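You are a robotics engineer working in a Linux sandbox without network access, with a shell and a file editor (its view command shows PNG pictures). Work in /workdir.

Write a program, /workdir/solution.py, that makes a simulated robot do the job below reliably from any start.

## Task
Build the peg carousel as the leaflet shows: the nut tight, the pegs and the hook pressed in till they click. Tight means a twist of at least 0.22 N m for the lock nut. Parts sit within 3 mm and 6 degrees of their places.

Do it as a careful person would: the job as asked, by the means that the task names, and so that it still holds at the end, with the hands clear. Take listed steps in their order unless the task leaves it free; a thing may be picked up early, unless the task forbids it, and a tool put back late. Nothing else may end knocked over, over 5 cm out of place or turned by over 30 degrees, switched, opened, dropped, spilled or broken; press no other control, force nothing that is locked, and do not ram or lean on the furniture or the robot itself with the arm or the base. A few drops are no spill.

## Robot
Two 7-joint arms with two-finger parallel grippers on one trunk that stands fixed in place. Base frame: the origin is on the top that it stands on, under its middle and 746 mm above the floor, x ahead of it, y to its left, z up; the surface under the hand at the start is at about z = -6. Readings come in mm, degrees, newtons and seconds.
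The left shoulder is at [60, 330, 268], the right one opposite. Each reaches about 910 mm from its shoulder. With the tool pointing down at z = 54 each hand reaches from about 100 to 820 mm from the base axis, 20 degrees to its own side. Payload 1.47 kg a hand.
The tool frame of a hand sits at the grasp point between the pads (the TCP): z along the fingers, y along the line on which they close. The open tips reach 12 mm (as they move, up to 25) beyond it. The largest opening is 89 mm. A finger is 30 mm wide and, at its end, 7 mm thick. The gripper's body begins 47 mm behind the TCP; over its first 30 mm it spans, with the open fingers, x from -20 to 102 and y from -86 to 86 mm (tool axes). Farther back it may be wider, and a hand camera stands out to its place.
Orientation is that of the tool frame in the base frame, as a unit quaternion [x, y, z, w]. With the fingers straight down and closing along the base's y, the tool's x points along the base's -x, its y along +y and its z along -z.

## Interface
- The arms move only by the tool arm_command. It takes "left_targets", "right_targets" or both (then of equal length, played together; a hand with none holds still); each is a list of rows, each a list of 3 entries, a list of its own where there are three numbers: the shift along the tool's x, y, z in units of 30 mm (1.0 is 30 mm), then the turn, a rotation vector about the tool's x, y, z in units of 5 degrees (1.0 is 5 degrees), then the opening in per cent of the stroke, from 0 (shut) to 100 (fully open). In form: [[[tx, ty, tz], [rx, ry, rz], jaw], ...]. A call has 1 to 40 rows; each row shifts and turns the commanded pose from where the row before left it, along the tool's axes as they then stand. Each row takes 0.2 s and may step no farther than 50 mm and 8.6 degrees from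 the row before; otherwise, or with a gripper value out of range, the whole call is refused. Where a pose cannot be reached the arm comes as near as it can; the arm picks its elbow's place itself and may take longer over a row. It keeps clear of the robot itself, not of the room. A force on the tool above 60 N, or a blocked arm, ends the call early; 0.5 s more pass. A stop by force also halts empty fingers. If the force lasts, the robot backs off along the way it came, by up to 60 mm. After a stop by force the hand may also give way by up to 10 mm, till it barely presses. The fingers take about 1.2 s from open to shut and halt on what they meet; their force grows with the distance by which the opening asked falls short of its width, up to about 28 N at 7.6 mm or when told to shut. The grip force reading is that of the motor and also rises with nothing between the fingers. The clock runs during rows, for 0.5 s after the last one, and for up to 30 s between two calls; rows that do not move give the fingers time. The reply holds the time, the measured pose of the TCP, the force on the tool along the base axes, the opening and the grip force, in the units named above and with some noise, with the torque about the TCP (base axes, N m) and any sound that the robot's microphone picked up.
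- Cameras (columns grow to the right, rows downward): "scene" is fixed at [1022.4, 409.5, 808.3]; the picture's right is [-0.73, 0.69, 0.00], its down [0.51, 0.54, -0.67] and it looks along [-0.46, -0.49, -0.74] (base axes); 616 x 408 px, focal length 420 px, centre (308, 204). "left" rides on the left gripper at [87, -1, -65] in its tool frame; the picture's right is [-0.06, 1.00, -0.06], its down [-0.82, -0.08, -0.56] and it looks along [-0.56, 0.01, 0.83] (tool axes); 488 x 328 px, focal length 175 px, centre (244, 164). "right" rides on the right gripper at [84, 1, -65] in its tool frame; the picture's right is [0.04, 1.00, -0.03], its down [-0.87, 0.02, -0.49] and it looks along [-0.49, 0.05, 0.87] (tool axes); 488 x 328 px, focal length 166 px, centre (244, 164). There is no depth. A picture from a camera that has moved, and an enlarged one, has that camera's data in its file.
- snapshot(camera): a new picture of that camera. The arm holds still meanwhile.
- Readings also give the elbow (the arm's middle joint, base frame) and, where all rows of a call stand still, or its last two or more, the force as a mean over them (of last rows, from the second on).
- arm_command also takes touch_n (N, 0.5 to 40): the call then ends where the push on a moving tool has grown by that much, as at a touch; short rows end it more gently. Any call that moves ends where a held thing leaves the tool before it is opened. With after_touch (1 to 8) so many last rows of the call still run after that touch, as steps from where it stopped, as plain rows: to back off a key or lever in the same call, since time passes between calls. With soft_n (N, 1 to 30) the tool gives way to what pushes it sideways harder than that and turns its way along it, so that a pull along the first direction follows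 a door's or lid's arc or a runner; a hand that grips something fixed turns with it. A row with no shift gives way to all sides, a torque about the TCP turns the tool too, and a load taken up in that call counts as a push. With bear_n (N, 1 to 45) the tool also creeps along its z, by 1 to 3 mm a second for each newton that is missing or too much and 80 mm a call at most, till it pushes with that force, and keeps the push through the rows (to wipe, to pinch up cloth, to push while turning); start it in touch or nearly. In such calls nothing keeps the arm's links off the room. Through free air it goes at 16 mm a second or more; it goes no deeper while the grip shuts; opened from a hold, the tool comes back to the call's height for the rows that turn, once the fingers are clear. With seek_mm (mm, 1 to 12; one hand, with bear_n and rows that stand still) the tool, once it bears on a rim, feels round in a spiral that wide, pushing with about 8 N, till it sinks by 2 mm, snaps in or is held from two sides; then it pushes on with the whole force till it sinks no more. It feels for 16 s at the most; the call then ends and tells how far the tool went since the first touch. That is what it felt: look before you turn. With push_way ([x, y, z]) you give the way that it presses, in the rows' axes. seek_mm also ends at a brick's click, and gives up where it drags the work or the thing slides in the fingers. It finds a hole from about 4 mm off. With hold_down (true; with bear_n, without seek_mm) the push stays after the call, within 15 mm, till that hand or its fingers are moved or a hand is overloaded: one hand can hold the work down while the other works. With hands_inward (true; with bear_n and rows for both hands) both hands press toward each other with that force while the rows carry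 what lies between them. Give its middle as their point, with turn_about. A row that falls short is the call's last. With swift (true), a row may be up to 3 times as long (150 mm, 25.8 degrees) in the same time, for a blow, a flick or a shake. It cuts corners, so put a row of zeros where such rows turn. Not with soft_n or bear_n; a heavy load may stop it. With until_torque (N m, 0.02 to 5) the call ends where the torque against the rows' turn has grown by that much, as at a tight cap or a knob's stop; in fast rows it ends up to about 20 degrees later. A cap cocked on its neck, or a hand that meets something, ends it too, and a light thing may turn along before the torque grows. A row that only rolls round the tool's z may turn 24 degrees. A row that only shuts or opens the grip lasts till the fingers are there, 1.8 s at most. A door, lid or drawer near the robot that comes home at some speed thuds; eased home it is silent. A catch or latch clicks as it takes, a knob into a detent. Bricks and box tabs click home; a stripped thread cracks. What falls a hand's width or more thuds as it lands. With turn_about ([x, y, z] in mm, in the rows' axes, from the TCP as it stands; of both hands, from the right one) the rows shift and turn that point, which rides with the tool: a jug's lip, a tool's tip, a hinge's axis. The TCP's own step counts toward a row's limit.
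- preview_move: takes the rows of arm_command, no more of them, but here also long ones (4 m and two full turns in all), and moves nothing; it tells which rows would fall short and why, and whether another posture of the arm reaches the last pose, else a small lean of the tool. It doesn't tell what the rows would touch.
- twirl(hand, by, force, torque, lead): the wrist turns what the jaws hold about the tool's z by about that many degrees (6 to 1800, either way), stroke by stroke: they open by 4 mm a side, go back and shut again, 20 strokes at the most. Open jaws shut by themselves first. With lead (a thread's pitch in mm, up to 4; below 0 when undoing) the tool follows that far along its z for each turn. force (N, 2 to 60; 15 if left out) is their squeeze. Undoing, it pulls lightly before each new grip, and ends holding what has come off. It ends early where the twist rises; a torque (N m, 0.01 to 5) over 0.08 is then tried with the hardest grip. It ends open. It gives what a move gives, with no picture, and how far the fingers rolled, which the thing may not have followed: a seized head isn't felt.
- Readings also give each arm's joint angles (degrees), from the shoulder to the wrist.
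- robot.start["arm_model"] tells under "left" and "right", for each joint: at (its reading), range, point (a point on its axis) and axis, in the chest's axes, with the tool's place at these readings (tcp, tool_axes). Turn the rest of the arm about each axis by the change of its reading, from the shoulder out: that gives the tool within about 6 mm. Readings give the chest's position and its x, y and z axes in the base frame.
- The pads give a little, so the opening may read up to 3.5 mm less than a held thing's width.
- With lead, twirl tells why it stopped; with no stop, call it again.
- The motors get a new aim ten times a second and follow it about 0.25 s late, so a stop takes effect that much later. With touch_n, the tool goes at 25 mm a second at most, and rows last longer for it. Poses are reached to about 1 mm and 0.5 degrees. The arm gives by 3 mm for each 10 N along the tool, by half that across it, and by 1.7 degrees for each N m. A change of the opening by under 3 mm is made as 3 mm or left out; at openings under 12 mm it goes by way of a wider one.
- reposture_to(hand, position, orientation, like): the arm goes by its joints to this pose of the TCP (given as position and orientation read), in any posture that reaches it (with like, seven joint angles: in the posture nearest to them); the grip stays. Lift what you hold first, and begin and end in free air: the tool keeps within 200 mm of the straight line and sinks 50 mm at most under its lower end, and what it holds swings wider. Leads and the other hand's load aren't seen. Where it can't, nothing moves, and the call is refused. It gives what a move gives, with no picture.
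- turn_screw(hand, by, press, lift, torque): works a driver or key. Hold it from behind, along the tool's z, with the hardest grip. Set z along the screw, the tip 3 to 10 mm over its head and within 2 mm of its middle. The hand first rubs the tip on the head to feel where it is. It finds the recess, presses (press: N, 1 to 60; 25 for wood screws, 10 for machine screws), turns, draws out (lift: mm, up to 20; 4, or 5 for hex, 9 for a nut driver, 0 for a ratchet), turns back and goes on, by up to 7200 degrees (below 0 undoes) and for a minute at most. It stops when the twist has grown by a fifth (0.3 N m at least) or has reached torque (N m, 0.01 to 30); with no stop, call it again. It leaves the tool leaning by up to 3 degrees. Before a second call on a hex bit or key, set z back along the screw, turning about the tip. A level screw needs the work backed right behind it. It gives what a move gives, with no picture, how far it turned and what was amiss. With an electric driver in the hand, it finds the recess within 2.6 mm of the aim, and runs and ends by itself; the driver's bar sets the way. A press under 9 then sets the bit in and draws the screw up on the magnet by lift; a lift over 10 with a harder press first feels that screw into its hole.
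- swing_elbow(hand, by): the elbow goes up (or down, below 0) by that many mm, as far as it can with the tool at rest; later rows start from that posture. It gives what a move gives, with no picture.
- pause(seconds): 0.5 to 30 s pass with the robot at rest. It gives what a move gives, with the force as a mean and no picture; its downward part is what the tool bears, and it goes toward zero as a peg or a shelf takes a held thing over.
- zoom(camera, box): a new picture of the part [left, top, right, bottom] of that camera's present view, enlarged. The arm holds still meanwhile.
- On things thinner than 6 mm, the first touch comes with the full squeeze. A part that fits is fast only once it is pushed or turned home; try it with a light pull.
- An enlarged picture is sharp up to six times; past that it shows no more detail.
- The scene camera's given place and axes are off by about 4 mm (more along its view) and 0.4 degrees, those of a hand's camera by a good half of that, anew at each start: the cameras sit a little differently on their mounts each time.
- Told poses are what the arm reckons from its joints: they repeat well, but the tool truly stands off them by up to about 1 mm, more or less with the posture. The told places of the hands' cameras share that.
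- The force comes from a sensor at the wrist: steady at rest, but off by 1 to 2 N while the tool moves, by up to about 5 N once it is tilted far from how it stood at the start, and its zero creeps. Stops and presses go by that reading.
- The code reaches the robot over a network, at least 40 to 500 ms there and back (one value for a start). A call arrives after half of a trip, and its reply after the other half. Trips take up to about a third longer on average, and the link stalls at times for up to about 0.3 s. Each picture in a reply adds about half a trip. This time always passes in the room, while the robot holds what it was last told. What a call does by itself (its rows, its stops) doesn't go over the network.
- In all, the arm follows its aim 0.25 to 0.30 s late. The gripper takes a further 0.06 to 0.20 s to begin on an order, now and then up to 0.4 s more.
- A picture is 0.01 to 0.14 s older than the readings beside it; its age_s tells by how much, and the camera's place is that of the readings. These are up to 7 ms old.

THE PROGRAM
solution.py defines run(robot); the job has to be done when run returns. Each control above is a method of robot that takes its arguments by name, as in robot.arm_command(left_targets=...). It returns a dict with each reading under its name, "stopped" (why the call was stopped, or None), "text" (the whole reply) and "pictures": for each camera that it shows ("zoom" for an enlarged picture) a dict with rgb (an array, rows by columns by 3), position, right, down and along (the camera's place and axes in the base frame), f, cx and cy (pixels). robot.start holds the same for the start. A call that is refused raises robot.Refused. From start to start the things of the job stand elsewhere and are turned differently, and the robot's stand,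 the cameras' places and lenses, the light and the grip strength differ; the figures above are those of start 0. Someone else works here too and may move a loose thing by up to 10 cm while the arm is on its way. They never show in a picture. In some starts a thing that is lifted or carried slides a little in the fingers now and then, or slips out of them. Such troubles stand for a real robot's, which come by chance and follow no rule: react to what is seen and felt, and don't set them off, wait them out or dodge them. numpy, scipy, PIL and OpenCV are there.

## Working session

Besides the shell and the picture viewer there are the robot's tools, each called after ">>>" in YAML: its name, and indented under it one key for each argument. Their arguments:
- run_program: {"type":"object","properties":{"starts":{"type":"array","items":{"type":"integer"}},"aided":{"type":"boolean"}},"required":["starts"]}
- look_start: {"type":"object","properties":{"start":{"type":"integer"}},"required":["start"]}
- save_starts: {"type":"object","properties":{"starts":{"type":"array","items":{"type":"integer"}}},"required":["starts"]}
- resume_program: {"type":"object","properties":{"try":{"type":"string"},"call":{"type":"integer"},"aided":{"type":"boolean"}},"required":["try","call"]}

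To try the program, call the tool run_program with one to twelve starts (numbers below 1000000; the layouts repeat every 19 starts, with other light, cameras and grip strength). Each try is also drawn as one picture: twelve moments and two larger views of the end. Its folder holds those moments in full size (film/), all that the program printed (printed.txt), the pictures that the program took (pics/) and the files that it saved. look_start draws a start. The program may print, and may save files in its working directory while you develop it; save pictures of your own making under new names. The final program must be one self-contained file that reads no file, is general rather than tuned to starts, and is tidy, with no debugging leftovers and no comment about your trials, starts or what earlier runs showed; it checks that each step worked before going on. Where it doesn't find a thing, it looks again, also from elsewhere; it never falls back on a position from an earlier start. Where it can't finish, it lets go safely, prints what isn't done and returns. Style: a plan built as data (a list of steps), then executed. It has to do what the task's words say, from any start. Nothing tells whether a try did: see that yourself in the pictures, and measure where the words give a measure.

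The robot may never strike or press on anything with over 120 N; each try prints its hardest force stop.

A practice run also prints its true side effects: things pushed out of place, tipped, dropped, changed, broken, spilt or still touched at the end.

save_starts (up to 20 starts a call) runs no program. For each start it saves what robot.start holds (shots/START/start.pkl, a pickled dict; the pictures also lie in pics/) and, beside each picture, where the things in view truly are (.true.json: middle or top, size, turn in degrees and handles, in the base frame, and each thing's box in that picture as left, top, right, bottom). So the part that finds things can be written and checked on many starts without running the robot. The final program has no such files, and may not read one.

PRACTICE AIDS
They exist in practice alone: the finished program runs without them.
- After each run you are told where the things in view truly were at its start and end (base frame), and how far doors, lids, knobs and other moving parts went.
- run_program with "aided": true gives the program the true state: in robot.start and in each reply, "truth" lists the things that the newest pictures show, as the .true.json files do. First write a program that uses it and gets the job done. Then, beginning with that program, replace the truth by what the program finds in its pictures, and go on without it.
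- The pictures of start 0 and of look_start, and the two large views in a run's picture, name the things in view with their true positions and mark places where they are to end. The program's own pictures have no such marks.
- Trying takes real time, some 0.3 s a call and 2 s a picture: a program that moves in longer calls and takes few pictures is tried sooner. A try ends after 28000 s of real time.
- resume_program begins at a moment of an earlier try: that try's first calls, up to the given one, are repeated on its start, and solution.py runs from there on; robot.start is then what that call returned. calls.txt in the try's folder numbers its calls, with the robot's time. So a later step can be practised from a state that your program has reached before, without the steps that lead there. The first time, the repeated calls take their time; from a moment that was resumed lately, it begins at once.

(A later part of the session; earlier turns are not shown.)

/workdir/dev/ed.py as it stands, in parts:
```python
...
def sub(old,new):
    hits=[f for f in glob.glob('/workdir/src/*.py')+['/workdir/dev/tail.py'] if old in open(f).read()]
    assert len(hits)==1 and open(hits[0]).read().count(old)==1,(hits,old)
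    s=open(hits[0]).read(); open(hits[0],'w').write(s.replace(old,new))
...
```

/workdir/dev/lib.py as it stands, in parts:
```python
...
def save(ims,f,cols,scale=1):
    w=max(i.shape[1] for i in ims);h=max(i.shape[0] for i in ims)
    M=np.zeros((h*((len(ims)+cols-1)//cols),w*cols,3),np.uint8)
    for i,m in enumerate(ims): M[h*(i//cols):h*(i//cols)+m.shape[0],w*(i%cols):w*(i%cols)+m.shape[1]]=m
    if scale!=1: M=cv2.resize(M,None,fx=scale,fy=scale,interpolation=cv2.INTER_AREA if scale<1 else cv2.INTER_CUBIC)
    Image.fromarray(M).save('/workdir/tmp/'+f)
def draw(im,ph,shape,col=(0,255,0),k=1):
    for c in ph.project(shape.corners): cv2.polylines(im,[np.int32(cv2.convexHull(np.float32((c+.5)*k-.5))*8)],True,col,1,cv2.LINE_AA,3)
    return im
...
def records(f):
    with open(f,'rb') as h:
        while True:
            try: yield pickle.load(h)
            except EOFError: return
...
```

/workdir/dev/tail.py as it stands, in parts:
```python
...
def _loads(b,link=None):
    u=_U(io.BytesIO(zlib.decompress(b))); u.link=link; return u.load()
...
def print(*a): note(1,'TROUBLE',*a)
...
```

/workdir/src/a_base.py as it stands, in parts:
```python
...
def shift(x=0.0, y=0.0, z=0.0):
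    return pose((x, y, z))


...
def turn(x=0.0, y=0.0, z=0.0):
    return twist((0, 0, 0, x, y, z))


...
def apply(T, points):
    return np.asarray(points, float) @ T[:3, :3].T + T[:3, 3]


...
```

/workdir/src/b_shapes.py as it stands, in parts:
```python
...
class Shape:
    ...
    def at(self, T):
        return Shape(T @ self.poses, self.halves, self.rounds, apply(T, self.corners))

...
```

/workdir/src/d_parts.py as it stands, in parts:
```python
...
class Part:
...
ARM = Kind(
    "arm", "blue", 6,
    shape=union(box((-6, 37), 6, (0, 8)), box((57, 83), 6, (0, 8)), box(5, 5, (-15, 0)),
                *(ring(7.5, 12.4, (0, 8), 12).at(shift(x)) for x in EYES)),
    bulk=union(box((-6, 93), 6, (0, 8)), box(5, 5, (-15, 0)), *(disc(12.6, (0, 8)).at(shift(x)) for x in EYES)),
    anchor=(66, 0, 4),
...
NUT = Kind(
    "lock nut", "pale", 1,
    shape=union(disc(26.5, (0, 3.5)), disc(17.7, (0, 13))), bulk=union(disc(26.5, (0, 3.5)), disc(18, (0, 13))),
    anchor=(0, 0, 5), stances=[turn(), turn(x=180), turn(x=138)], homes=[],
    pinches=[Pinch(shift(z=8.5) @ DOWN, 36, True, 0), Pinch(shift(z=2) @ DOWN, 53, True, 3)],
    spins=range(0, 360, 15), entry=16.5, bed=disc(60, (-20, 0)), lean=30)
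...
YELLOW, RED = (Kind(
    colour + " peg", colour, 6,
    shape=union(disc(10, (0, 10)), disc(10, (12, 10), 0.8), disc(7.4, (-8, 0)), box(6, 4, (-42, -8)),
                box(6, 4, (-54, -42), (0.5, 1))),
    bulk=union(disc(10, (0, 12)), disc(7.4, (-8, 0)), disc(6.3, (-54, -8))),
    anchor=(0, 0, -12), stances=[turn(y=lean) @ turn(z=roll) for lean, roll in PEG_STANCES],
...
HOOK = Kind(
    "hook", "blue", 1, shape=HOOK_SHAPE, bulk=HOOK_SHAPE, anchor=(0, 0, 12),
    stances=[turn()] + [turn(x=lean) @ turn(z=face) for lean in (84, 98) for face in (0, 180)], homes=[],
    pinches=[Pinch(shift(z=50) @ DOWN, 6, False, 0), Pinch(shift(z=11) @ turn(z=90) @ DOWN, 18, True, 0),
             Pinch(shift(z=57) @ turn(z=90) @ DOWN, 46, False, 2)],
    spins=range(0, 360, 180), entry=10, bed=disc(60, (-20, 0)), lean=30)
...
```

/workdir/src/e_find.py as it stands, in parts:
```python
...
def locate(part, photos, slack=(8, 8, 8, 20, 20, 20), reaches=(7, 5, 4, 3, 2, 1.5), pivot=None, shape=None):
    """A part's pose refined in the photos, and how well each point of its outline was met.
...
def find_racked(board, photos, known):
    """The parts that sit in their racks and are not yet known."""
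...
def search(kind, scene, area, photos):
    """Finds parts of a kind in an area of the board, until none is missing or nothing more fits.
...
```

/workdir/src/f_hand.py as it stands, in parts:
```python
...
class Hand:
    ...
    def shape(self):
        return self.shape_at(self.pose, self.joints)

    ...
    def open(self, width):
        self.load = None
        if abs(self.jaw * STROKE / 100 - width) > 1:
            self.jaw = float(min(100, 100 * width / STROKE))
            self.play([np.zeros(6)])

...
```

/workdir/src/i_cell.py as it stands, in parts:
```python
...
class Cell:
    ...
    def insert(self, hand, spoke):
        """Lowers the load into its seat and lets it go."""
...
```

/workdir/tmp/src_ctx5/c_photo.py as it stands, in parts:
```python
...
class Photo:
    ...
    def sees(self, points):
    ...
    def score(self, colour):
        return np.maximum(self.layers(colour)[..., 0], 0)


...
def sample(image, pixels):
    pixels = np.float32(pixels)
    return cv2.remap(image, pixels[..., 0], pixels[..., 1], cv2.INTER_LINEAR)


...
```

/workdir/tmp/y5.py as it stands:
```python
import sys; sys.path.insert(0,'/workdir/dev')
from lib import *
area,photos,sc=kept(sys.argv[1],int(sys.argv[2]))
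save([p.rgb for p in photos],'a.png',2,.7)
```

```bash
cd /workdir; sed -n 1,200p src/e_find.py
```

```text
# ---------------------------------------------------------------- finding things

LEAFLET_LEAN = shift(z=6) @ turn(x=-30)
LEAFLET = union(box(214, (-4, 12), (-6, 311)).at(LEAFLET_LEAN), box(200, (60, 150), (0, 100)))


def locate(part, photos, slack=(8, 8, 8, 20, 20, 20), reaches=(7, 5, 4, 3, 2, 1.5), pivot=None, shape=None):
    """A part's pose refined in the photos, and how well each point of its outline was met.

    slack holds along and about the axes of pivot, or else of the part at its middle.
    """
    kind = part.kind
    pivot = part.T @ pose(kind.middle) if pivot is None else pivot
    inner = inv(pivot) @ part.T
    drawn = (shape or kind.shape).at(inner)

    def outline(T, photo):
        points, normals = silhouette(drawn, 1.7, T, photo)
        if kind is NUT:
            face = 13 * (apply(inv(T @ inner), photo.T[:3, 3])[2] > 0)
            rim, outward = silhouette(disc(4.3, (face, face + 0.01)), 0.7, T @ inner, photo)
            return np.r_[points, rim], np.r_[normals, -outward]
        return points, normals

    T, met = fit_edges(outline, [photo.layers(kind.colour) for photo in photos], pivot, photos, slack, reaches)
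    return T @ inner, met


def shown(photos, colour, points):
    """How much of the colour the photos show at those of the points that they see."""
    values = np.concatenate([photo.at(photo.score(colour), points) for photo in photos])
    return values.mean() if len(values) else 0.0


def learn_palette(board, photos):
    """A camera's white, by the grey mat, and the chroma that the wooden table has for it."""
    def colours(points):
        return np.concatenate([photo.at(photo.rgb, points) for photo in photos])

    grey = np.median(colours(apply(board, lattice(range(-300, 301, 10), range(-120, 121, 20), [MAT_TOP]))), 0)
    white = np.float32(photos[0].white[1] * grey / grey[1] * (1.045, 1, 0.95))
    table = colours(apply(board, lattice(range(-380, 381, 10), (-175, -155), [TABLE_TOP])))
    return white, np.median(chroma(table / white), 0)


def find_leaflet(board, photos):
    """The leaflet's stand: a white sheet that rises from the table behind the board."""
    across = np.linspace(-200, 200, 12)
    inside = [(x, 0, 10) for x in across] + [(x, 0, z) for x in (-200, 200) for z in (30, 60, 90, 120)]
    outside = [(x, -10, -6) for x in across] + [(x, 0, z) for x in (-225, 225) for z in (10, 20, 30, 40)]
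    places = np.array([board @ shift(x, y, TABLE_TOP) for x in range(-160, 161, 8) for y in range(136, 250, 4)])
    places = np.concatenate([places @ turn(z=yaw) for yaw in range(-16, 17, 2)])
    score = 0
    for probes, sign in ((inside, 1), (outside, -1)):
        points = apply(LEAFLET_LEAN, probes) @ places[:, :3, :3].transpose(0, 2, 1) + places[:, None, :3, 3]
        score += sign * sum(sample(photo.score("white"), photo.project(points)).mean(1) for photo in photos)
    outline = partial(silhouette, box(210, (0, 3), (0, 297)).at(LEAFLET_LEAN), 8)
    return LEAFLET.at(fit_edges(outline, [photo.layers("white") for photo in photos], places[score.argmax()], photos,
                                (5, 5, 0.01, 0.01, 0.01, 2), (9, 9, 6, 3))[0])


def glimpse_leaflet(board, picture):
    """The leaflet's stand, roughly, from the fixed camera's picture."""
    photo = Photo(picture["rgb"], picture["f"], (picture["cx"], picture["cy"]), camera_pose(picture))
    sheet = apply(board @ shift(0, 185, TABLE_TOP) @ LEAFLET_LEAN, lattice(range(-120, 121, 8), [0], range(40, 200, 8)))
    photo.white = np.float32(np.percentile(photo.at(photo.rgb, sheet), 70, axis=0))
    return find_leaflet(board, [photo])


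def find_cloth(board, photos):
    """Boxes round wide things whose colour is much warmer than the table's."""
    grid = lattice(range(-630, 540, 6), range(-190, 320, 6), [-45])
    points, edge = apply(board, grid), apply(board, lattice(range(-380, 381, 10), (-175, -155), [TABLE_TOP]))
    votes = np.zeros(len(grid))
    warmth = [np.float32(np.log((photo.rgb[..., 0] + 6.0) / (photo.rgb[..., 2] + 6.0) * photo.white[2] / photo.white[0]))
              for photo in photos]
    wood = np.median(np.concatenate([photo.at(image, edge) for photo, image in zip(photos, warmth)]))
    for photo, image in zip(photos, warmth):
        votes += np.sign(sample(image, [photo.project(points)])[0] - wood - 0.25) * photo.sees(points)
    wide = cv2.morphologyEx(np.uint8(votes > 0).reshape(195, -1), cv2.MORPH_OPEN, np.ones((8, 8)))
    count, labels = cv2.connectedComponents(wide)
    spans = [np.percentile(grid[labels.ravel() == k], (0, 100), axis=0).T for k in range(1, count)]
    return [box(x + (inset, -inset), y + (inset, -inset), (TABLE_TOP, top)).at(board)
            for x, y, _ in spans for inset, top in ((-8, -25), (12, 10))]


def find_racked(board, photos, known):
    """The parts that sit in their racks and are not yet known."""
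    found = []
    for kind in KINDS:
        for home in kind.homes:
            part = Part(kind, board @ home, racked=True)
            if any(norm(other.middle - part.middle) < 10 for other in known + found):
                continue
            if shown(photos, kind.colour, part.skin[kind.skin[:, 2] > 4]) > 0.35:
                part.T, met = locate(part, photos, (1, 1, 0.1, 0.01, 0.01, 1), (4, 3, 2, 1.5), part.T, kind.top)
                if met.mean() > 0.63 and len(met) > 40 and norm(untwist(inv(board @ home) @ part.T)) < 3.5:
                    found.append(part)
    return found


@lru_cache(None)
def templates(kind, pitch):
    """For each stance and heading: the turn, and voxel offsets from the anchor inside and beside the part."""
    cloud = np.random.default_rng(0).uniform(kind.skin.min(0) - 14, kind.skin.max(0) + 14, (8000, 3))
    inside = cloud[kind.shape.distance(cloud) < -1.2][:40]
    out = []
    for stance in kind.stances:
        around, skin = apply(stance, cloud[:1500]), apply(stance, kind.skin)
        gap = norm(around[:, None, :2] - skin[::3, :2], axis=2).min(1)
        beside = cloud[np.argsort(np.abs(gap - 10) + 0.2 * np.abs(around[:, 2] - skin[:, 2].mean()))[:20]]
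        for yaw in range(0, 360, 60 if kind is NUT else 10):
            T = turn(z=yaw) @ stance
            out.append((T, np.round(apply(T, np.r_[inside, beside] - kind.anchor) / pitch).astype(int)))
    return tuple(np.array(column) for column in zip(*out))


def search(kind, scene, area, photos):
    """Finds parts of a kind in an area of the board, until none is missing or nothing more fits.

    The photos vote for voxels by colour; the part's templates that match the votes best are fitted.
    """
    board, known, solids, pitch, pad = scene.board, scene.parts, scene.solids, 3.0, 32
    low, high = np.array([*area, (TABLE_TOP + 2, 50)]).T
    counts = ((high - low) / pitch).astype(int)
    voxels = np.float32(apply(board, np.indices(counts).reshape(3, -1).T * pitch + low))
    pixels = [np.float32(photo.project(voxels)).reshape(counts[0], -1, 2) for photo in photos]
    images = [cv2.GaussianBlur(photo.score(kind.colour), (0, 0), 1.5) for photo in photos]
    explained = [part.bulk for part in known if part.kind.colour == kind.colour] + scene.furniture
    if kind is NUT:
        explained.append(disc(37, (-10, 0)).at(board))
    found, failures, untried = [], 0, np.ones(len(voxels), bool)
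    turns, offsets = templates(kind, pitch)
    weights = np.float32(np.r_[np.full(40, 1 / 40), np.full(20, -1 / 20)])
    while failures < 4 and sum(part.kind is kind for part in known + found) < kind.count:
        for (photo, image), shape in product(zip(photos, images), explained):
            photo.paint(image, shape, 0, 3)
        votes = (sum(sample(image, where) for image, where in zip(images, pixels)) / len(photos)).reshape(counts)
        relief = (votes - cv2.blur(votes, (31, 31))).ravel()
        seeds = np.flatnonzero((relief > 0.1) & untried)[::2]
        seeds = seeds[np.argsort(-relief[seeds])[:4000]]
        seeds = seeds[solids.distance(voxels[seeds]) > 1][:1200] if len(seeds) else seeds
        if len(seeds) == 0:
            break
        padded = np.pad(votes, pad)
        strides = np.array(padded.strides) // padded.itemsize
        flat = (np.array(np.unravel_index(seeds, counts)).T + pad) @ strides
        scores = np.array([padded.ravel()[flat[:, None] + offset @ strides] @ weights for offset in offsets])
        spot = voxels[seeds[scores.max(0).argmax()]]
        scores *= norm(voxels[seeds] - spot, axis=1) < 50
        best = scores.max(1)
        of_each_stance = [row[best[row].argmax()] for row in np.arange(len(best)).reshape(len(kind.stances), -1)]
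        fits = []
        for k in {*np.argsort(-best)[:4], *of_each_stance}:
            if best[k] > max(0.7 * best.max(), 0.1):
                T = pose(voxels[seeds[scores[k].argmax()]], board[:3, :3]) @ turns[k] @ inv(pose(kind.anchor))
                fits.append(locate(Part(kind, T), photos))
                if kind in (YELLOW, RED):
                    fits.append(locate(Part(kind, T @ shift(z=-42) @ turn(y=180)), photos))
        fits = [fit for fit in fits if solids.distance(apply(fit[0], kind.skin)).min() > -4]
        T, met = max(fits, key=lambda fit: (fit[1] - 0.6).sum(), default=(None, np.zeros(1)))
        note(2, 'try', kind.name, best.max(), apply(inv(board), spot), len(fits), met.mean(), len(met))
        if met.mean() > 0.6 and len(met) > 60:
            found.append(Part(kind, locate(Part(kind, T), photos, reaches=(4, 3, 2, 1.5, 1))[0]))
            explained = [found[-1].bulk]
        else:
            failures += 1
            untried &= norm(voxels - spot, axis=1) > 25
    return found
```

```bash
cd /workdir; grep -n -E "nut|TROUBLE|found|survey|STEP" runs/020_start40/log.txt | cut -c1-170 | sed -n 1,110p
```

```text
1:   0    0   ==== STEP 0 find the hub t 0.00
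5:   6    3   ==== STEP 1 measure the hub t 8.50
27:  34   23   ==== STEP 2 find the parts t 43.50
38:  76   65   survey ((-30, 420), (-205, 240)) #0
48:  94   65     try lock nut 0.47 [-15.0 164.0 -67.0] 1 0.21 471
49:  95   65     try lock nut 0.46 [141.0 149.0 -67.0] 0 0.00 1
50:  95   65     try lock nut 0.45 [78.0 158.0 -67.0] 0 0.00 1
51:  96   65     try lock nut 0.41 [111.0 155.0 -70.0] 0 0.00 1
55:  96   65   survey ((-460, 30), (-205, 240)) #4
58: 104   65     try lock nut 0.45 [14.0 -112.0 -22.0] 4 0.23 480
59: 104   65     try lock nut 0.37 [2.00 -115.0 -46.0] 3 0.19 515
60: 105   65     try lock nut 0.34 [14.0 -103.0 2.00] 5 0.17 375
61: 105   65     try lock nut 0.31 [-157.0 101.0 -40.0] 4 0.17 575
62: 105   65   found [6, 0, 6, 6, 1]
63: 105   65   ==== STEP 3 set in arm 1 t 81.90
70: 125   76   survey ((-140, 140), (-140, 140)) #6
71: 125   76     try lock nut 0.48 [55.0 -131.0 -46.0] 5 0.21 460
72: 126   76     try lock nut 0.48 [28.0 -125.0 -31.0] 4 0.21 460
73: 126   76     try lock nut 0.42 [40.0 -86.0 8.00] 5 0.14 415
74: 126   76     try lock nut 0.37 [-2.00 -110.0 5.00] 4 0.14 412
75: 126   76   found [6, 0, 6, 6, 1]
88: 136   84   survey ((140, 360), (-110, 30)) #15
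89: 137   84     try lock nut 0.55 [332.0 -95.0 -43.0] 4 0.10 451
90: 137   84     try lock nut 0.56 [341.0 -98.0 -67.0] 1 0.12 310
91: 137   84     try lock nut 0.41 [317.0 -104.0 -25.0] 4 0.13 523
92: 137   84     try lock nut 0.36 [344.0 -44.0 -31.0] 3 0.13 298
93: 137   84   found [6, 0, 6, 6, 1]
107: 157   96   survey ((140, 360), (40, 210)) #21
108: 157   96     try lock nut 0.42 [338.0 163.0 -13.0] 5 0.11 407
109: 157   96     try lock nut 0.42 [344.0 91.0 -67.0] 2 0.10 365
110: 157   96     try lock nut 0.39 [329.0 160.0 26.0] 5 0.26 312
111: 158   96     try lock nut 0.37 [305.0 160.0 -67.0] 4 0.13 529
112: 158   96   found [6, 0, 6, 6, 1]
130: 179  116   survey ((-30, 420), (-205, 240)) #35
131: 180  116     try lock nut 0.46 [-15.0 161.0 -58.0] 1 0.21 484
132: 180  116     try lock nut 0.46 [75.0 158.0 -67.0] 0 0.00 1
133: 180  116     try lock nut 0.45 [135.0 149.0 -67.0] 0 0.00 1
134: 181  116     try lock nut 0.43 [108.0 155.0 -70.0] 0 0.00 1
135: 181  116   found [6, 0, 6, 6, 1]
147: 203  137   survey ((-460, 30), (-205, 240)) #42
148: 204  137     try lock nut 0.42 [11.0 -112.0 -19.0] 4 0.31 384
149: 204  137     try lock nut 0.40 [-319.0 -190.0 -34.0] 5 0.09 604
150: 205  137     try lock nut 0.36 [-334.0 -199.0 -55.0] 4 0.14 643
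151: 205  137     try lock nut 0.34 [14.0 -103.0 5.00] 5 0.17 359
152: 205  137   found [6, 0, 6, 6, 1]
174: 242  155   ==== STEP 4 set in arm 2 t 230.70
199: 278  174   ==== STEP 5 set in arm 3 t 262.00
228: 312  195   ==== STEP 6 set in arm 4 t 294.10
259: 350  216   ==== STEP 7 set in arm 5 t 326.40
297: 394  243   ==== STEP 8 set in arm 6 t 368.90
335: 438  269   ==== STEP 9 free what lies under the rack t 409.50
341: 449  278   survey ((-140, 140), (-140, 140)) #99
342: 450  278     try lock nut 0.55 [28.0 -110.0 -7.00] 4 0.25 411
343: 450  278     try lock nut 0.45 [25.0 -125.0 -28.0] 4 0.25 399
344: 450  278     try lock nut 0.45 [76.0 -71.0 2.00] 4 0.13 449
345: 450  278     try lock nut 0.43 [73.0 64.0 -1.00] 4 0.16 468
346: 450  278   found [6, 0, 6, 6, 1]
360: 463  287   survey ((140, 360), (-110, 30)) #108
361: 463  287     try lock nut 0.54 [332.0 -95.0 -46.0] 5 0.13 390
362: 464  287     try lock nut 0.44 [347.0 -98.0 -67.0] 2 0.07 434
363: 464  287     try lock nut 0.44 [320.0 -104.0 -25.0] 4 0.12 487
364: 464  287     try lock nut 0.36 [344.0 -44.0 -31.0] 3 0.13 309
365: 464  287   found [6, 0, 6, 6, 1]
379: 485  299   survey ((140, 360), (40, 210)) #114
380: 485  299     try lock nut 0.40 [338.0 163.0 -13.0] 5 0.27 343
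381: 485  299     try lock nut 0.40 [350.0 94.0 -67.0] 4 0.19 392
382: 485  299     try lock nut 0.38 [320.0 166.0 26.0] 5 0.29 319
383: 485  299     try lock nut 0.37 [248.0 148.0 -58.0] 0 0.00 1
384: 485  299   found [6, 0, 6, 6, 1]
402: 507  319   survey ((-30, 420), (-205, 240)) #128
403: 508  319     try lock nut 0.47 [-12.0 167.0 -67.0] 1 0.24 477
404: 508  319     try lock nut 0.42 [81.0 158.0 -67.0] 0 0.00 1
405: 508  319     try lock nut 0.42 [144.0 149.0 -67.0] 0 0.00 1
406: 508  319     try lock nut 0.40 [108.0 155.0 -70.0] 0 0.00 1
407: 508  319   found [6, 0, 6, 6, 1]
414: 532  341   survey ((-460, 30), (-205, 240)) #129
415: 533  341     try lock nut 0.35 [11.0 -112.0 -22.0] 4 0.16 317
416: 534  341     try lock nut 0.33 [-49.0 164.0 -67.0] 0 0.00 1
417: 534  341     try lock nut 0.33 [-4.00 116.0 -58.0] 0 0.00 1
418: 534  341     try lock nut 0.28 [20.0 -127.0 -40.0] 5 0.35 356
419: 534  341   found [6, 0, 6, 6, 1]
430: 554  354   ==== STEP 10 set the lock nut on t 541.00
435: 565  362   survey ((-140, 140), (-140, 140)) #133
436: 566  362     try lock nut 0.57 [46.0 -128.0 -37.0] 4 0.26 325
437: 566  362     try lock nut 0.48 [82.0 -62.0 2.00] 5 0.23 472
438: 566  362     try lock nut 0.44 [70.0 67.0 2.00] 4 0.15 439
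439: 566  362     try lock nut 0.46 [61.0 -131.0 -58.0] 2 0.10 348
440: 566  362   found [6, 0, 6, 6, 1]
455: 581  372   survey ((140, 360), (-110, 30)) #142
456: 581  372     try lock nut 0.55 [332.0 -95.0 -43.0] 5 0.13 446
457: 581  372     try lock nut 0.46 [344.0 -104.0 -67.0] 2 0.09 401
458: 581  372     try lock nut 0.42 [317.0 -104.0 -25.0] 4 0.09 401
459: 582  372     try lock nut 0.36 [341.0 -44.0 -52.0] 3 0.15 293
460: 582  372   found [6, 0, 6, 6, 1]
474: 603  384   survey ((140, 360), (40, 210)) #148
475: 603  384     try lock nut 0.47 [338.0 163.0 -22.0] 4 0.25 335
476: 603  384     try lock nut 0.42 [344.0 94.0 -67.0] 2 0.09 322
477: 604  384     try lock nut 0.40 [308.0 163.0 -67.0] 5 0.13 445
478: 604  384     try lock nut 0.41 [329.0 160.0 26.0] 4 0.31 341
479: 604  384   found [6, 0, 6, 6, 1]
497: 625  404   survey ((-30, 420), (-205, 240)) #162
498: 626  404     try lock nut 0.49 [-12.0 167.0 -67.0] 0 0.00 1
499: 626  404     try lock nut 0.45 [393.0 128.0 20.0] 4 0.09 560
500: 626  404     try lock nut 0.41 [78.0 158.0 -67.0] 0 0.00 1
501: 626  404     try lock nut 0.41 [141.0 146.0 -67.0] 0 0.00 1
502: 626  404   found [6, 0, 6, 6, 1]
508: 648  425   survey ((-460, 30), (-205, 240)) #163
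509: 649  425     try lock nut 0.36 [11.0 -112.0 -22.0] 4 0.24 345
510: 649  425     try lock nut 0.32 [-7.00 119.0 -58.0] 0 0.00 1
511: 649  425     try lock nut 0.31 [-49.0 164.0 -67.0] 0 0.00 1
```

```bash
cd /workdir; export OMP_NUM_THREADS=1 OPENBLAS_NUM_THREADS=1; grep -n -E "nut|TROUBLE|found|survey|STEP" runs/020_start40/log.txt | cut -c1-170 | grep -v -E " 0\.[0-3][0-9] [0-9]+$" | sed -n 35,75p; python tmp/y5.py 020_start40 6
```

```text
435: 565  362   survey ((-140, 140), (-140, 140)) #133
440: 566  362   found [6, 0, 6, 6, 1]
455: 581  372   survey ((140, 360), (-110, 30)) #142
460: 582  372   found [6, 0, 6, 6, 1]
474: 603  384   survey ((140, 360), (40, 210)) #148
479: 604  384   found [6, 0, 6, 6, 1]
497: 625  404   survey ((-30, 420), (-205, 240)) #162
502: 626  404   found [6, 0, 6, 6, 1]
508: 648  425   survey ((-460, 30), (-205, 240)) #163
513: 650  425   found [6, 0, 6, 6, 1]
515: 650  425   TROUBLE set the lock nut on: no lock nut is to be seen
521: 663  434   survey ((-140, 140), (-140, 140)) #164
526: 664  434   found [6, 0, 6, 6, 1]
540: 677  443   survey ((140, 360), (-110, 30)) #173
545: 677  443   found [6, 0, 6, 6, 1]
559: 698  455   survey ((140, 360), (40, 210)) #179
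564: 699  455   found [6, 0, 6, 6, 1]
582: 722  475   survey ((-30, 420), (-205, 240)) #193
587: 723  475   found [6, 0, 6, 6, 1]
593: 746  496   survey ((-460, 30), (-205, 240)) #194
598: 748  496   found [6, 0, 6, 6, 1]
600: 748  496   TROUBLE set the lock nut on: no lock nut is to be seen
606: 761  505   survey ((-140, 140), (-140, 140)) #195
611: 763  505   found [6, 0, 6, 6, 1]
625: 777  514   survey ((140, 360), (-110, 30)) #204
630: 778  514   found [6, 0, 6, 6, 1]
644: 799  526   survey ((140, 360), (40, 210)) #210
649: 800  526   found [6, 0, 6, 6, 1]
667: 821  546   survey ((-30, 420), (-205, 240)) #224
672: 823  546   found [6, 0, 6, 6, 1]
678: 845  567   survey ((-460, 30), (-205, 240)) #225
683: 848  567   found [6, 0, 6, 6, 1]
685: 848  567   TROUBLE set the lock nut on: no lock nut is to be seen
691: 862  576   survey ((-140, 140), (-140, 140)) #226
696: 863  576   found [6, 0, 6, 6, 1]
710: 876  585   survey ((140, 360), (-110, 30)) #235
715: 877  585   found [6, 0, 6, 6, 1]
729: 901  597   survey ((140, 360), (40, 210)) #241
734: 902  597   found [6, 0, 6, 6, 1]
752: 924  617   survey ((-30, 420), (-205, 240)) #255
757: 925  617   found [6, 0, 6, 6, 1]
```

View /workdir/tmp/a.png

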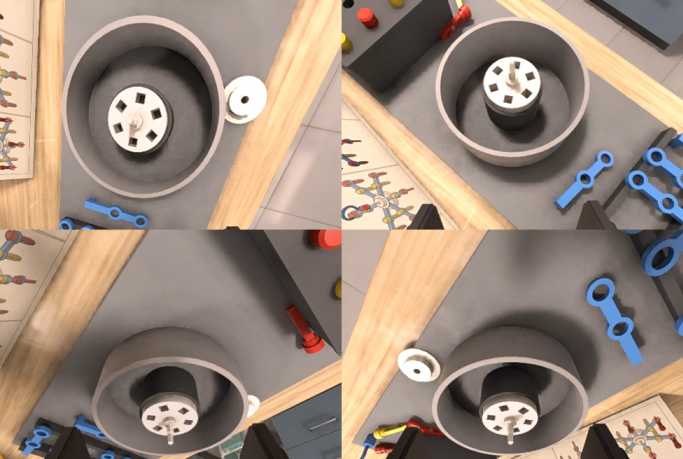

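```bash
cd /workdir; export OMP_NUM_THREADS=1 OPENBLAS_NUM_THREADS=1; grep -n -E "lock nut" runs/020_start40/log.txt | cut -c1-200 | grep -v -E " 0\.[0-3][0-9] [0-9]+$" | tail -22; cat src/c_photo.py | sed -n 1,110p
```

```text
430: 554  354   ==== STEP 10 set the lock nut on t 541.00
515: 650  425   TROUBLE set the lock nut on: no lock nut is to be seen
600: 748  496   TROUBLE set the lock nut on: no lock nut is to be seen
685: 848  567   TROUBLE set the lock nut on: no lock nut is to be seen
770: 948  638   TROUBLE set the lock nut on: no lock nut is to be seen
778: 963  647     try lock nut 0.44 [40.0 -122.0 -34.0] 3 0.40 278
780: 963  647     try lock nut 0.45 [52.0 -113.0 -58.0] 2 0.87 272
784: 969  651     refit lock nut 0.98 278 [-0.01 0.74 0.05 2.50 1.09 -0.51] #258
785: 970  651   take lock nut [48.4 -116.9 -53.1] left cost 0.92 w 36 52 tilt 1.23 2 3
788: 973  654     refit lock nut 0.98 141 [0.24 0.28 -0.01 0.00 0.01 0.43] #259
797: 990  664     refit lock nut 0.75 174 [-0.15 0.06 -0.12 -0.40 -0.82 0.20] #260
810:1002  671     refit lock nut 0.93 289 [0.23 0.09 -0.00 0.40 -0.20 0.11] #267
817:1002  671   ==== STEP 11 tighten the lock nut t 1032.80
904:1338  742     refit lock nut 0.84 277 [0.15 -0.69 -0.76 -0.00 0.00 0.00] #280


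# ---------------------------------------------------------------- pictures

# For each colour: a range of tints, and how surely they count as that colour. Pale is white that may lie in shadow.
SURENESS = {"blue": ((0.17, 0.57), (0, 1)), "red": ((0.15, 0.55), (0, 1)), "yellow": ((0.08, 0.43), (0, 1)),
            "white": ((-1, 0), (0, 1)), "pale": ((-1.7, 0), (-0.7, 1))}


def camera_pose(picture):
    axes = np.c_[picture["right"], picture["down"], picture["along"]]
    return pose(picture["position"], Rotation.from_matrix(axes).as_matrix())


class Photo:
    """A picture with its camera, its palette and the known things that may stand in the view."""

    def __init__(self, rgb, f, centre, T, white=(255, 255, 255), wood=None, screens=NOTHING):
        self.rgb, self.f, self.centre, self.T = rgb, f, np.asarray(centre) - 0.5, T
        self.white, self.wood, self.screens = np.float32(white), wood, screens
        self.size = np.array(rgb.shape[1::-1])
        self.scores = {}

    def behind(self, shape):
        """The same photo, with one more thing that may stand in its view."""
        twin = copy(self)
        twin.screens = union(self.screens, shape)
        return twin

    def project(self, points):
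        d = (np.asarray(points) - self.T[:3, 3]) @ self.T[:3, :3]
        return d[..., :2] / np.maximum(d[..., 2:], 5) * self.f + self.centre

    def scale(self, points):
        """Pixels per mm at these points."""
        return self.f / np.maximum((points - self.T[:3, 3]) @ self.T[:3, 2], 5)

    def sees(self, points):
        pixels = self.project(points)
        seen = ((pixels > 2) & (pixels < self.size - 3)).all(1)
        if seen.any():
            drawn = self.project(self.screens.corners)
            near = ((drawn.min(1) < pixels[seen].max(0)) & (drawn.max(1) > pixels[seen].min(0))).all(1)
            seen &= ~self.screens[near].hides(points, self.T[:3, 3])
        return seen

    def at(self, image, points):
        """An image's values at those of the points that are in view."""
        return sample(image, [self.project(points)])[0, self.sees(points)]

    def paint(self, image, shape, value, grow=0):
        """Fills the shape's silhouette in an image of the picture's size."""
        for corners in np.int32(np.clip(self.project(shape.corners), -2e4, 2e4) * 8):
            hull = cv2.convexHull(corners)
            cv2.fillConvexPoly(image, hull, value, shift=3)
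            if grow:
                cv2.polylines(image, [hull], True, value, 2 * grow, shift=3)
        return image

    def layers(self, colour):
        """Per pixel, how surely it has the colour, and a plain measure of it to place edges by."""
        if colour not in self.scores:
            rgb = cv2.GaussianBlur(self.rgb / self.white, (0, 0), 0.7)
            sure = np.interp(tint(np.log(rgb + 0.05), colour), *SURENESS[colour])
            if colour in ("red", "yellow"):
                like_wood = np.clip(chroma(rgb) @ self.wood / norm(self.wood) ** 2, 0, 1.25)[..., None] * self.wood
                sure = np.minimum(sure, np.maximum(norm(chroma(rgb) - like_wood, axis=2) / 0.12 - 0.4, 0.28))
            self.scores[colour] = np.float32(np.dstack([sure, tint(rgb, colour)]))
        return self.scores[colour]

    def score(self, colour):
        return np.maximum(self.layers(colour)[..., 0], 0)


def chroma(rgb):
    """The logarithms of red over green and of green over blue."""
    return -np.diff(np.log(rgb + 0.05))


def tint(rgb, colour):
    r, g, b = np.moveaxis(rgb, -1, 0)
    if colour == "blue":
        return b - r
    if colour == "red":
        return r - g - 0.8 * np.maximum(g - b, 0)
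    return g - b - np.abs(r - g) if colour == "yellow" else g - 1.5 * np.abs(r - b)


def sample(image, pixels):
    pixels = np.float32(pixels)
    return cv2.remap(image, pixels[..., 0], pixels[..., 1], cv2.INTER_LINEAR)


def find_edges(layers, pixels, normals, reach):
    """Along each outward normal, the offset and depth of the best fall in colour within reach."""
    span = int(np.ceil(reach)) + 6
    steps = np.arange(-span, span + 1.0)
    sure, plain = np.moveaxis(sample(layers, pixels[:, None] + steps[:, None] * normals[:, None]), -1, 0)
    fall = sure[:, 3:-6] - sure[:, 8:-1]
    best = (fall * (1 - 0.5 * (steps[4:-5] / span) ** 2)).argmax(1)
    window = best[:, None] + np.arange(8)
    slope = np.take_along_axis(plain[:, :-1] - plain[:, 1:], window, 1)
    slope = np.maximum(slope - 0.35 * slope.max(1, keepdims=True), 1e-6)
    return (slope * (steps[window] + 0.5)).sum(1) / slope.sum(1), fall[np.arange(len(best)), best]


def fit_edges(outline, images, T, photos, slack, reaches):
    """Moves a pose till its outline lies on the edges in the photos.

    slack is the expected error along and about the thing's own axes; each photo may show it a little swollen
```

```bash
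cd /workdir; cat dev/resurvey.py; cat dev/ed.py; ls runs | grep -E "^0(17|18|19|20)" | tr '\n' ' '; df -h . | tail -1
```

```text
"""re-runs the first survey offline; saves tmp/loose{layout}.bin"""
import lib,json
from lib import *
if os.environ.get('V'): lib.VERBOSE=2
for a in sys.argv[1:] or map(str,range(19)):
    run=a if '_' in a else latest(int(a))
    if not run: continue
    st=int(run.split('start')[1]); c=state(run,3); run<'019' and refurnish(c,run); sc=c.scene; sc.loose=[]; t0=time.time()
    for k in (0,1):
        area,photos,_=kept(run,k)
        sc.loose+=find_racked(sc.board,photos,sc.parts)
        for kind in (HOOK,ARM,YELLOW,RED,NUT): sc.loose+=search(kind,sc,area,photos)
    open('/workdir/tmp/loose%d.bin'%(st%19),'wb').write(lib._dumps(sc.loose))
    print(run,'%.0fs'%(time.time()-t0),[sum(p.kind is k for p in sc.loose) for k in KINDS],[sum(p.kind is k and p.racked for p in sc.loose) for k in (ARM,YELLOW,RED)],flush=True)
import glob
def sub(old,new):
    hits=[f for f in glob.glob('/workdir/src/*.py')+['/workdir/dev/tail.py'] if old in open(f).read()]
    assert len(hits)==1 and open(hits[0]).read().count(old)==1,(hits,old)
    s=open(hits[0]).read(); open(hits[0],'w').write(s.replace(old,new))
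def between(a,b,new):
    """replace from a (incl.) up to b (excl.)"""
    hits=[f for f in glob.glob('/workdir/src/*.py')+['/workdir/dev/tail.py'] if a in open(f).read()]
    assert len(hits)==1 and open(hits[0]).read().count(a)==1,(hits,a)
    s=open(hits[0]).read(); i=s.index(a); j=s.index(b,i+1) if b else len(s); open(hits[0],'w').write(s[:i]+new+s[j:])
017_start10 017_start12 017_start13 017_start15 017_start16 017_start2 017_start3 017_start4 017_start5 017_start7 017_start8 017_start9 018_start2 019_start0 019_start1 019_start10 019_start11 019_start12 019_start14 019_start15 019_start16 019_start17 019_start18 019_start6 019_start7 020_start40 020_start41 020_start42 020_start43 020_start44 020_start46 020_start47 020_start48 020_start50 020_start51 020_start53 020_start55 /dev/vda        252G  8.5G   73G  11% /
```

```bash
cd /workdir; export OMP_NUM_THREADS=1 OPENBLAS_NUM_THREADS=1
cat > tmp/sv0.py <<'E'
import sys; sys.path.insert(0,'/workdir/dev')
import lib
from lib import *
os.makedirs('/workdir/tmp/sv',exist_ok=True)
for r in sorted(glob.glob('/workdir/runs/0[12][09]_start*/keeps.bin')):
    run=r.split('/')[-2]; m=0
    for n,(name,b) in enumerate(records(r)):
        if 'survey' in str(name):
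            m+=1
            if m<=14 or n>280: open('/workdir/tmp/sv/%s_%03d.bin'%(run,n),'wb').write(b)
E
python tmp/sv0.py; ls tmp/sv | wc -l
cat > tmp/sv1.py <<'E'
import sys; sys.path.insert(0,'/workdir/dev')
import lib
from lib import *
out={}
if os.environ.get('V'): lib.VERBOSE=2
for f in sorted(glob.glob('/workdir/tmp/sv/%s*.bin'%(sys.argv[2] if len(sys.argv)>2 else ''))):
    area,photos,sc=lib._loads(open(f,'rb').read()); t0=time.time(); n0=len(sc.loose)
    sc.loose+=find_racked(sc.board,photos,sc.parts); n0=len(sc.loose)
    for kind in (HOOK,ARM,YELLOW,RED,NUT): sc.loose+=search(kind,sc,area,photos)
    out[f.split('/')[-1]]=[(p.kind.name,apply(inv(sc.board),p.middle)) for p in sc.loose[n0:]]
    print(f.split('/')[-1],'%.1f'%(time.time()-t0),len(sc.parts),[(k,np.round(m).astype(int).tolist()) for k,m in out[f.split('/')[-1]]],flush=True)
pickle.dump(out,open('/workdir/tmp/sv_%s.pkl'%sys.argv[1],'wb'))
E
(python tmp/sv1.py old > tmp/sv_old.txt 2>&1 &) ; sleep 5
python - <<'E'
import sys; sys.path.insert(0,'/workdir/dev')
from ed import *
sub('''    The photos vote for voxels by colour; the part's templates that match the votes best are fitted.''','''    The photos vote by colour for the voxels that they see; the part's templates that match the votes best are fitted.''')
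sub('''    images = [cv2.GaussianBlur(photo.score(kind.colour), (0, 0), 1.5) for photo in photos]
''','''    coarse = voxels.reshape(*counts, 3)[::3, ::3, ::3] + 3
    says = np.float32([0.2 + photo.sees(coarse.reshape(-1, 3)).reshape(coarse.shape[:3]) for photo in photos])
    says = [say[np.ix_(*(np.arange(count) // 3 for count in counts))] for say in says / np.maximum(says.sum(0), 3)]
    images = [cv2.GaussianBlur(photo.score(kind.colour), (0, 0), 1.5) for photo in photos]
''')
sub('''        votes = (sum(sample(image, where) for image, where in zip(images, pixels)) / len(photos)).reshape(counts)
''','''        votes = sum(say * sample(image, where).reshape(counts) for say, image, where in zip(says, images, pixels))
''')
E
V=1 python tmp/sv1.py x 020_start40 | cut -c1-200 | head -80
```

```text
106
try hook 0.7 [ 270. -109.  -46.] 8 0.81 722
try arm 0.23 [ 39. 158.  38.] 8 0.23 951
try arm 0.23 [  9. 152.  29.] 9 0.2 928
try arm 0.21 [30. 38. 41.] 11 0.25 909
try arm 0.21 [-9. 17. 29.] 10 0.16 704
try yellow peg 0.73 [213. -94. -52.] 7 0.86 323
try red peg 0.83 [168. -55. -49.] 7 0.92 336
try red peg 0.78 [306. 131. -52.] 6 0.83 285
try red peg 0.67 [282. -73. -52.] 5 0.88 224
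try lock nut 0.54 [-15. 167. -67.] 1 0.21 489
try lock nut 0.5 [144. 152. -67.] 1 0.13 528
try lock nut 0.49 [ 69. 155. -67.] 0 0.0 1
try lock nut 0.47 [237. 152. -58.] 0 0.0 1
020_start40_000.bin 9.2 16 [('hook', [269, -110, -18]), ('yellow peg', [209, -91, -51]), ('red peg', [170, -46, -51]), ('red peg', [317, 134, -53]), ('red peg', [274, -66, -51])]
try arm 0.75 [-283. -118.  -37.] 10 0.9 1034
try arm 0.71 [-154.   35.  -43.] 9 0.86 1080
try lock nut 0.5 [  14. -112.  -19.] 4 0.26 473
try lock nut 0.42 [  11. -103.    8.] 4 0.13 374
try lock nut 0.39 [   2. -118.  -43.] 4 0.18 485
try lock nut 0.37 [  8. -88.  29.] 5 0.12 282
020_start40_004.bin 6.3 19 [('arm', [-269, -116, -46]), ('arm', [-153, 19, -54])]
try lock nut 0.47 [  67. -110.  -58.] 3 0.23 443
try lock nut 0.47 [  40. -116.  -25.] 4 0.23 443
try lock nut 0.39 [  58. -137.  -64.] 0 0.0 1
try lock nut 0.37 [ 49. -98.  -4.] 5 0.23 446
020_start40_006.bin 2.0 19 []
try lock nut 0.66 [341. -95. -58.] 0 0.0 1
try lock nut 0.45 [ 326. -104.  -25.] 5 0.13 441
try lock nut 0.43 [341. -68. -64.] 4 0.11 274
try lock nut 0.42 [341.  -5. -13.] 4 0.09 237
020_start40_015.bin 1.0 19 []
try lock nut 0.5 [350.  94. -67.] 2 0.1 365
try lock nut 0.49 [350.  67. -67.] 2 0.1 316
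try lock nut 0.48 [332. 163.  20.] 4 0.22 278
try lock nut 0.46 [248. 148. -58.] 0 0.0 1
020_start40_021.bin 1.0 19 []
try lock nut 0.55 [-12. 167. -67.] 0 0.0 1
try lock nut 0.5 [132. 152. -67.] 1 0.06 599
try lock nut 0.49 [ 78. 155. -67.] 0 0.0 1
try lock nut 0.47 [105. 155. -67.] 1 0.18 614
020_start40_035.bin 5.2 19 []
try lock nut 0.54 [  11. -112.  -19.] 4 0.32 390
try lock nut 0.43 [  11. -103.    8.] 4 0.17 361
try lock nut 0.39 [-319. -190.  -37.] 5 0.09 608
try lock nut 0.38 [  8. -88.  29.] 5 0.19 319
020_start40_042.bin 5.3 19 []
try lock nut 0.61 [  28. -119.   -7.] 4 0.19 407
try lock nut 0.58 [  40. -122.  -31.] 4 0.87 265
020_start40_099.bin 2.5 20 [('lock nut', [48, -117, -53])]
try lock nut 0.65 [341. -95. -64.] 0 0.0 1
try lock nut 0.46 [335. -95. -34.] 4 0.12 415
try lock nut 0.42 [341. -68. -64.] 1 0.07 359
try lock nut 0.41 [350.   4. -25.] 4 0.06 230
020_start40_108.bin 1.1 19 []
try lock nut 0.51 [350.  73. -64.] 0 0.0 1
try lock nut 0.5 [350.  97. -55.] 4 0.19 396
try lock nut 0.47 [239. 151. -58.] 0 0.0 1
try lock nut 0.51 [350.  55. -19.] 5 0.12 302
020_start40_114.bin 1.2 19 []
try lock nut 0.54 [-12. 167. -67.] 1 0.25 502
try lock nut 0.52 [  57. -106.  -58.] 2 0.88 368
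020_start40_128.bin 6.4 20 [('lock nut', [48, -117, -52])]
try lock nut 0.45 [  11. -115.  -28.] 4 0.36 301
try lock nut 0.36 [ 14. -91.  17.] 4 0.26 314
try lock nut 0.36 [-52. 167. -67.] 1 0.09 524
try lock nut 0.35 [-142.   20.   44.] 5 0.14 433
020_start40_129.bin 6.8 19 []
try lock nut 0.6 [  43. -125.  -37.] 4 0.27 329
try lock nut 0.53 [  31. -113.  -16.] 4 0.28 351
try lock nut 0.48 [  61. -134.  -58.] 4 0.25 406
try lock nut 0.47 [ 82. -68.  -4.] 5 0.23 467
020_start40_133.bin 2.8 19 []
try lock nut 0.64 [341. -92. -64.] 0 0.0 1
try lock nut 0.52 [ 326. -104.  -43.] 5 0.16 476
try lock nut 0.4 [347.  -5. -16.] 4 0.06 198
try lock nut 0.38 [ 164. -101.  -10.] 5 0.23 445
020_start40_142.bin 1.0 19 []
try hook 0.86 [113.08 -94.   -49.  ] 6 0.88 846
020_start40_555.bin 2.0 20 [('hook', [89, -104, -52])]
020_start40_558.bin 1.8 20 []
```

```bash
cd /workdir; export OMP_NUM_THREADS=1 OPENBLAS_NUM_THREADS=1
cat > tmp/sv2.py <<'E'
import sys; sys.path.insert(0,'/workdir/dev')
import lib
from lib import *
ims=[]
for n in sys.argv[1:]:
    area,photos,sc=lib._loads(open('/workdir/tmp/sv/020_start40_%s.bin'%n,'rb').read())
    T=sc.board@shift(48.4,-116.9,-60)
    for p in photos: ims.append(cv2.resize(draw(p.rgb.copy(),p,NUT.shape.at(T)),(400,268),interpolation=cv2.INTER_AREA))
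    for p in photos: ims.append(cv2.resize(np.uint8(np.dstack([p.score('pale')*255]*3)),(400,268),interpolation=cv2.INTER_AREA))
    for S in (T,T@shift(z=13)@turn(x=180)):
        T2,met=locate(Part(NUT,S),photos); print(met.mean(),len(met))
save(ims,'a.png',4)
E
python tmp/sv2.py 000 006
```

```text
0.8504116320703754 410
0.608327848933036 389
0.8262979458801887 335
0.6997338443819567 307
```

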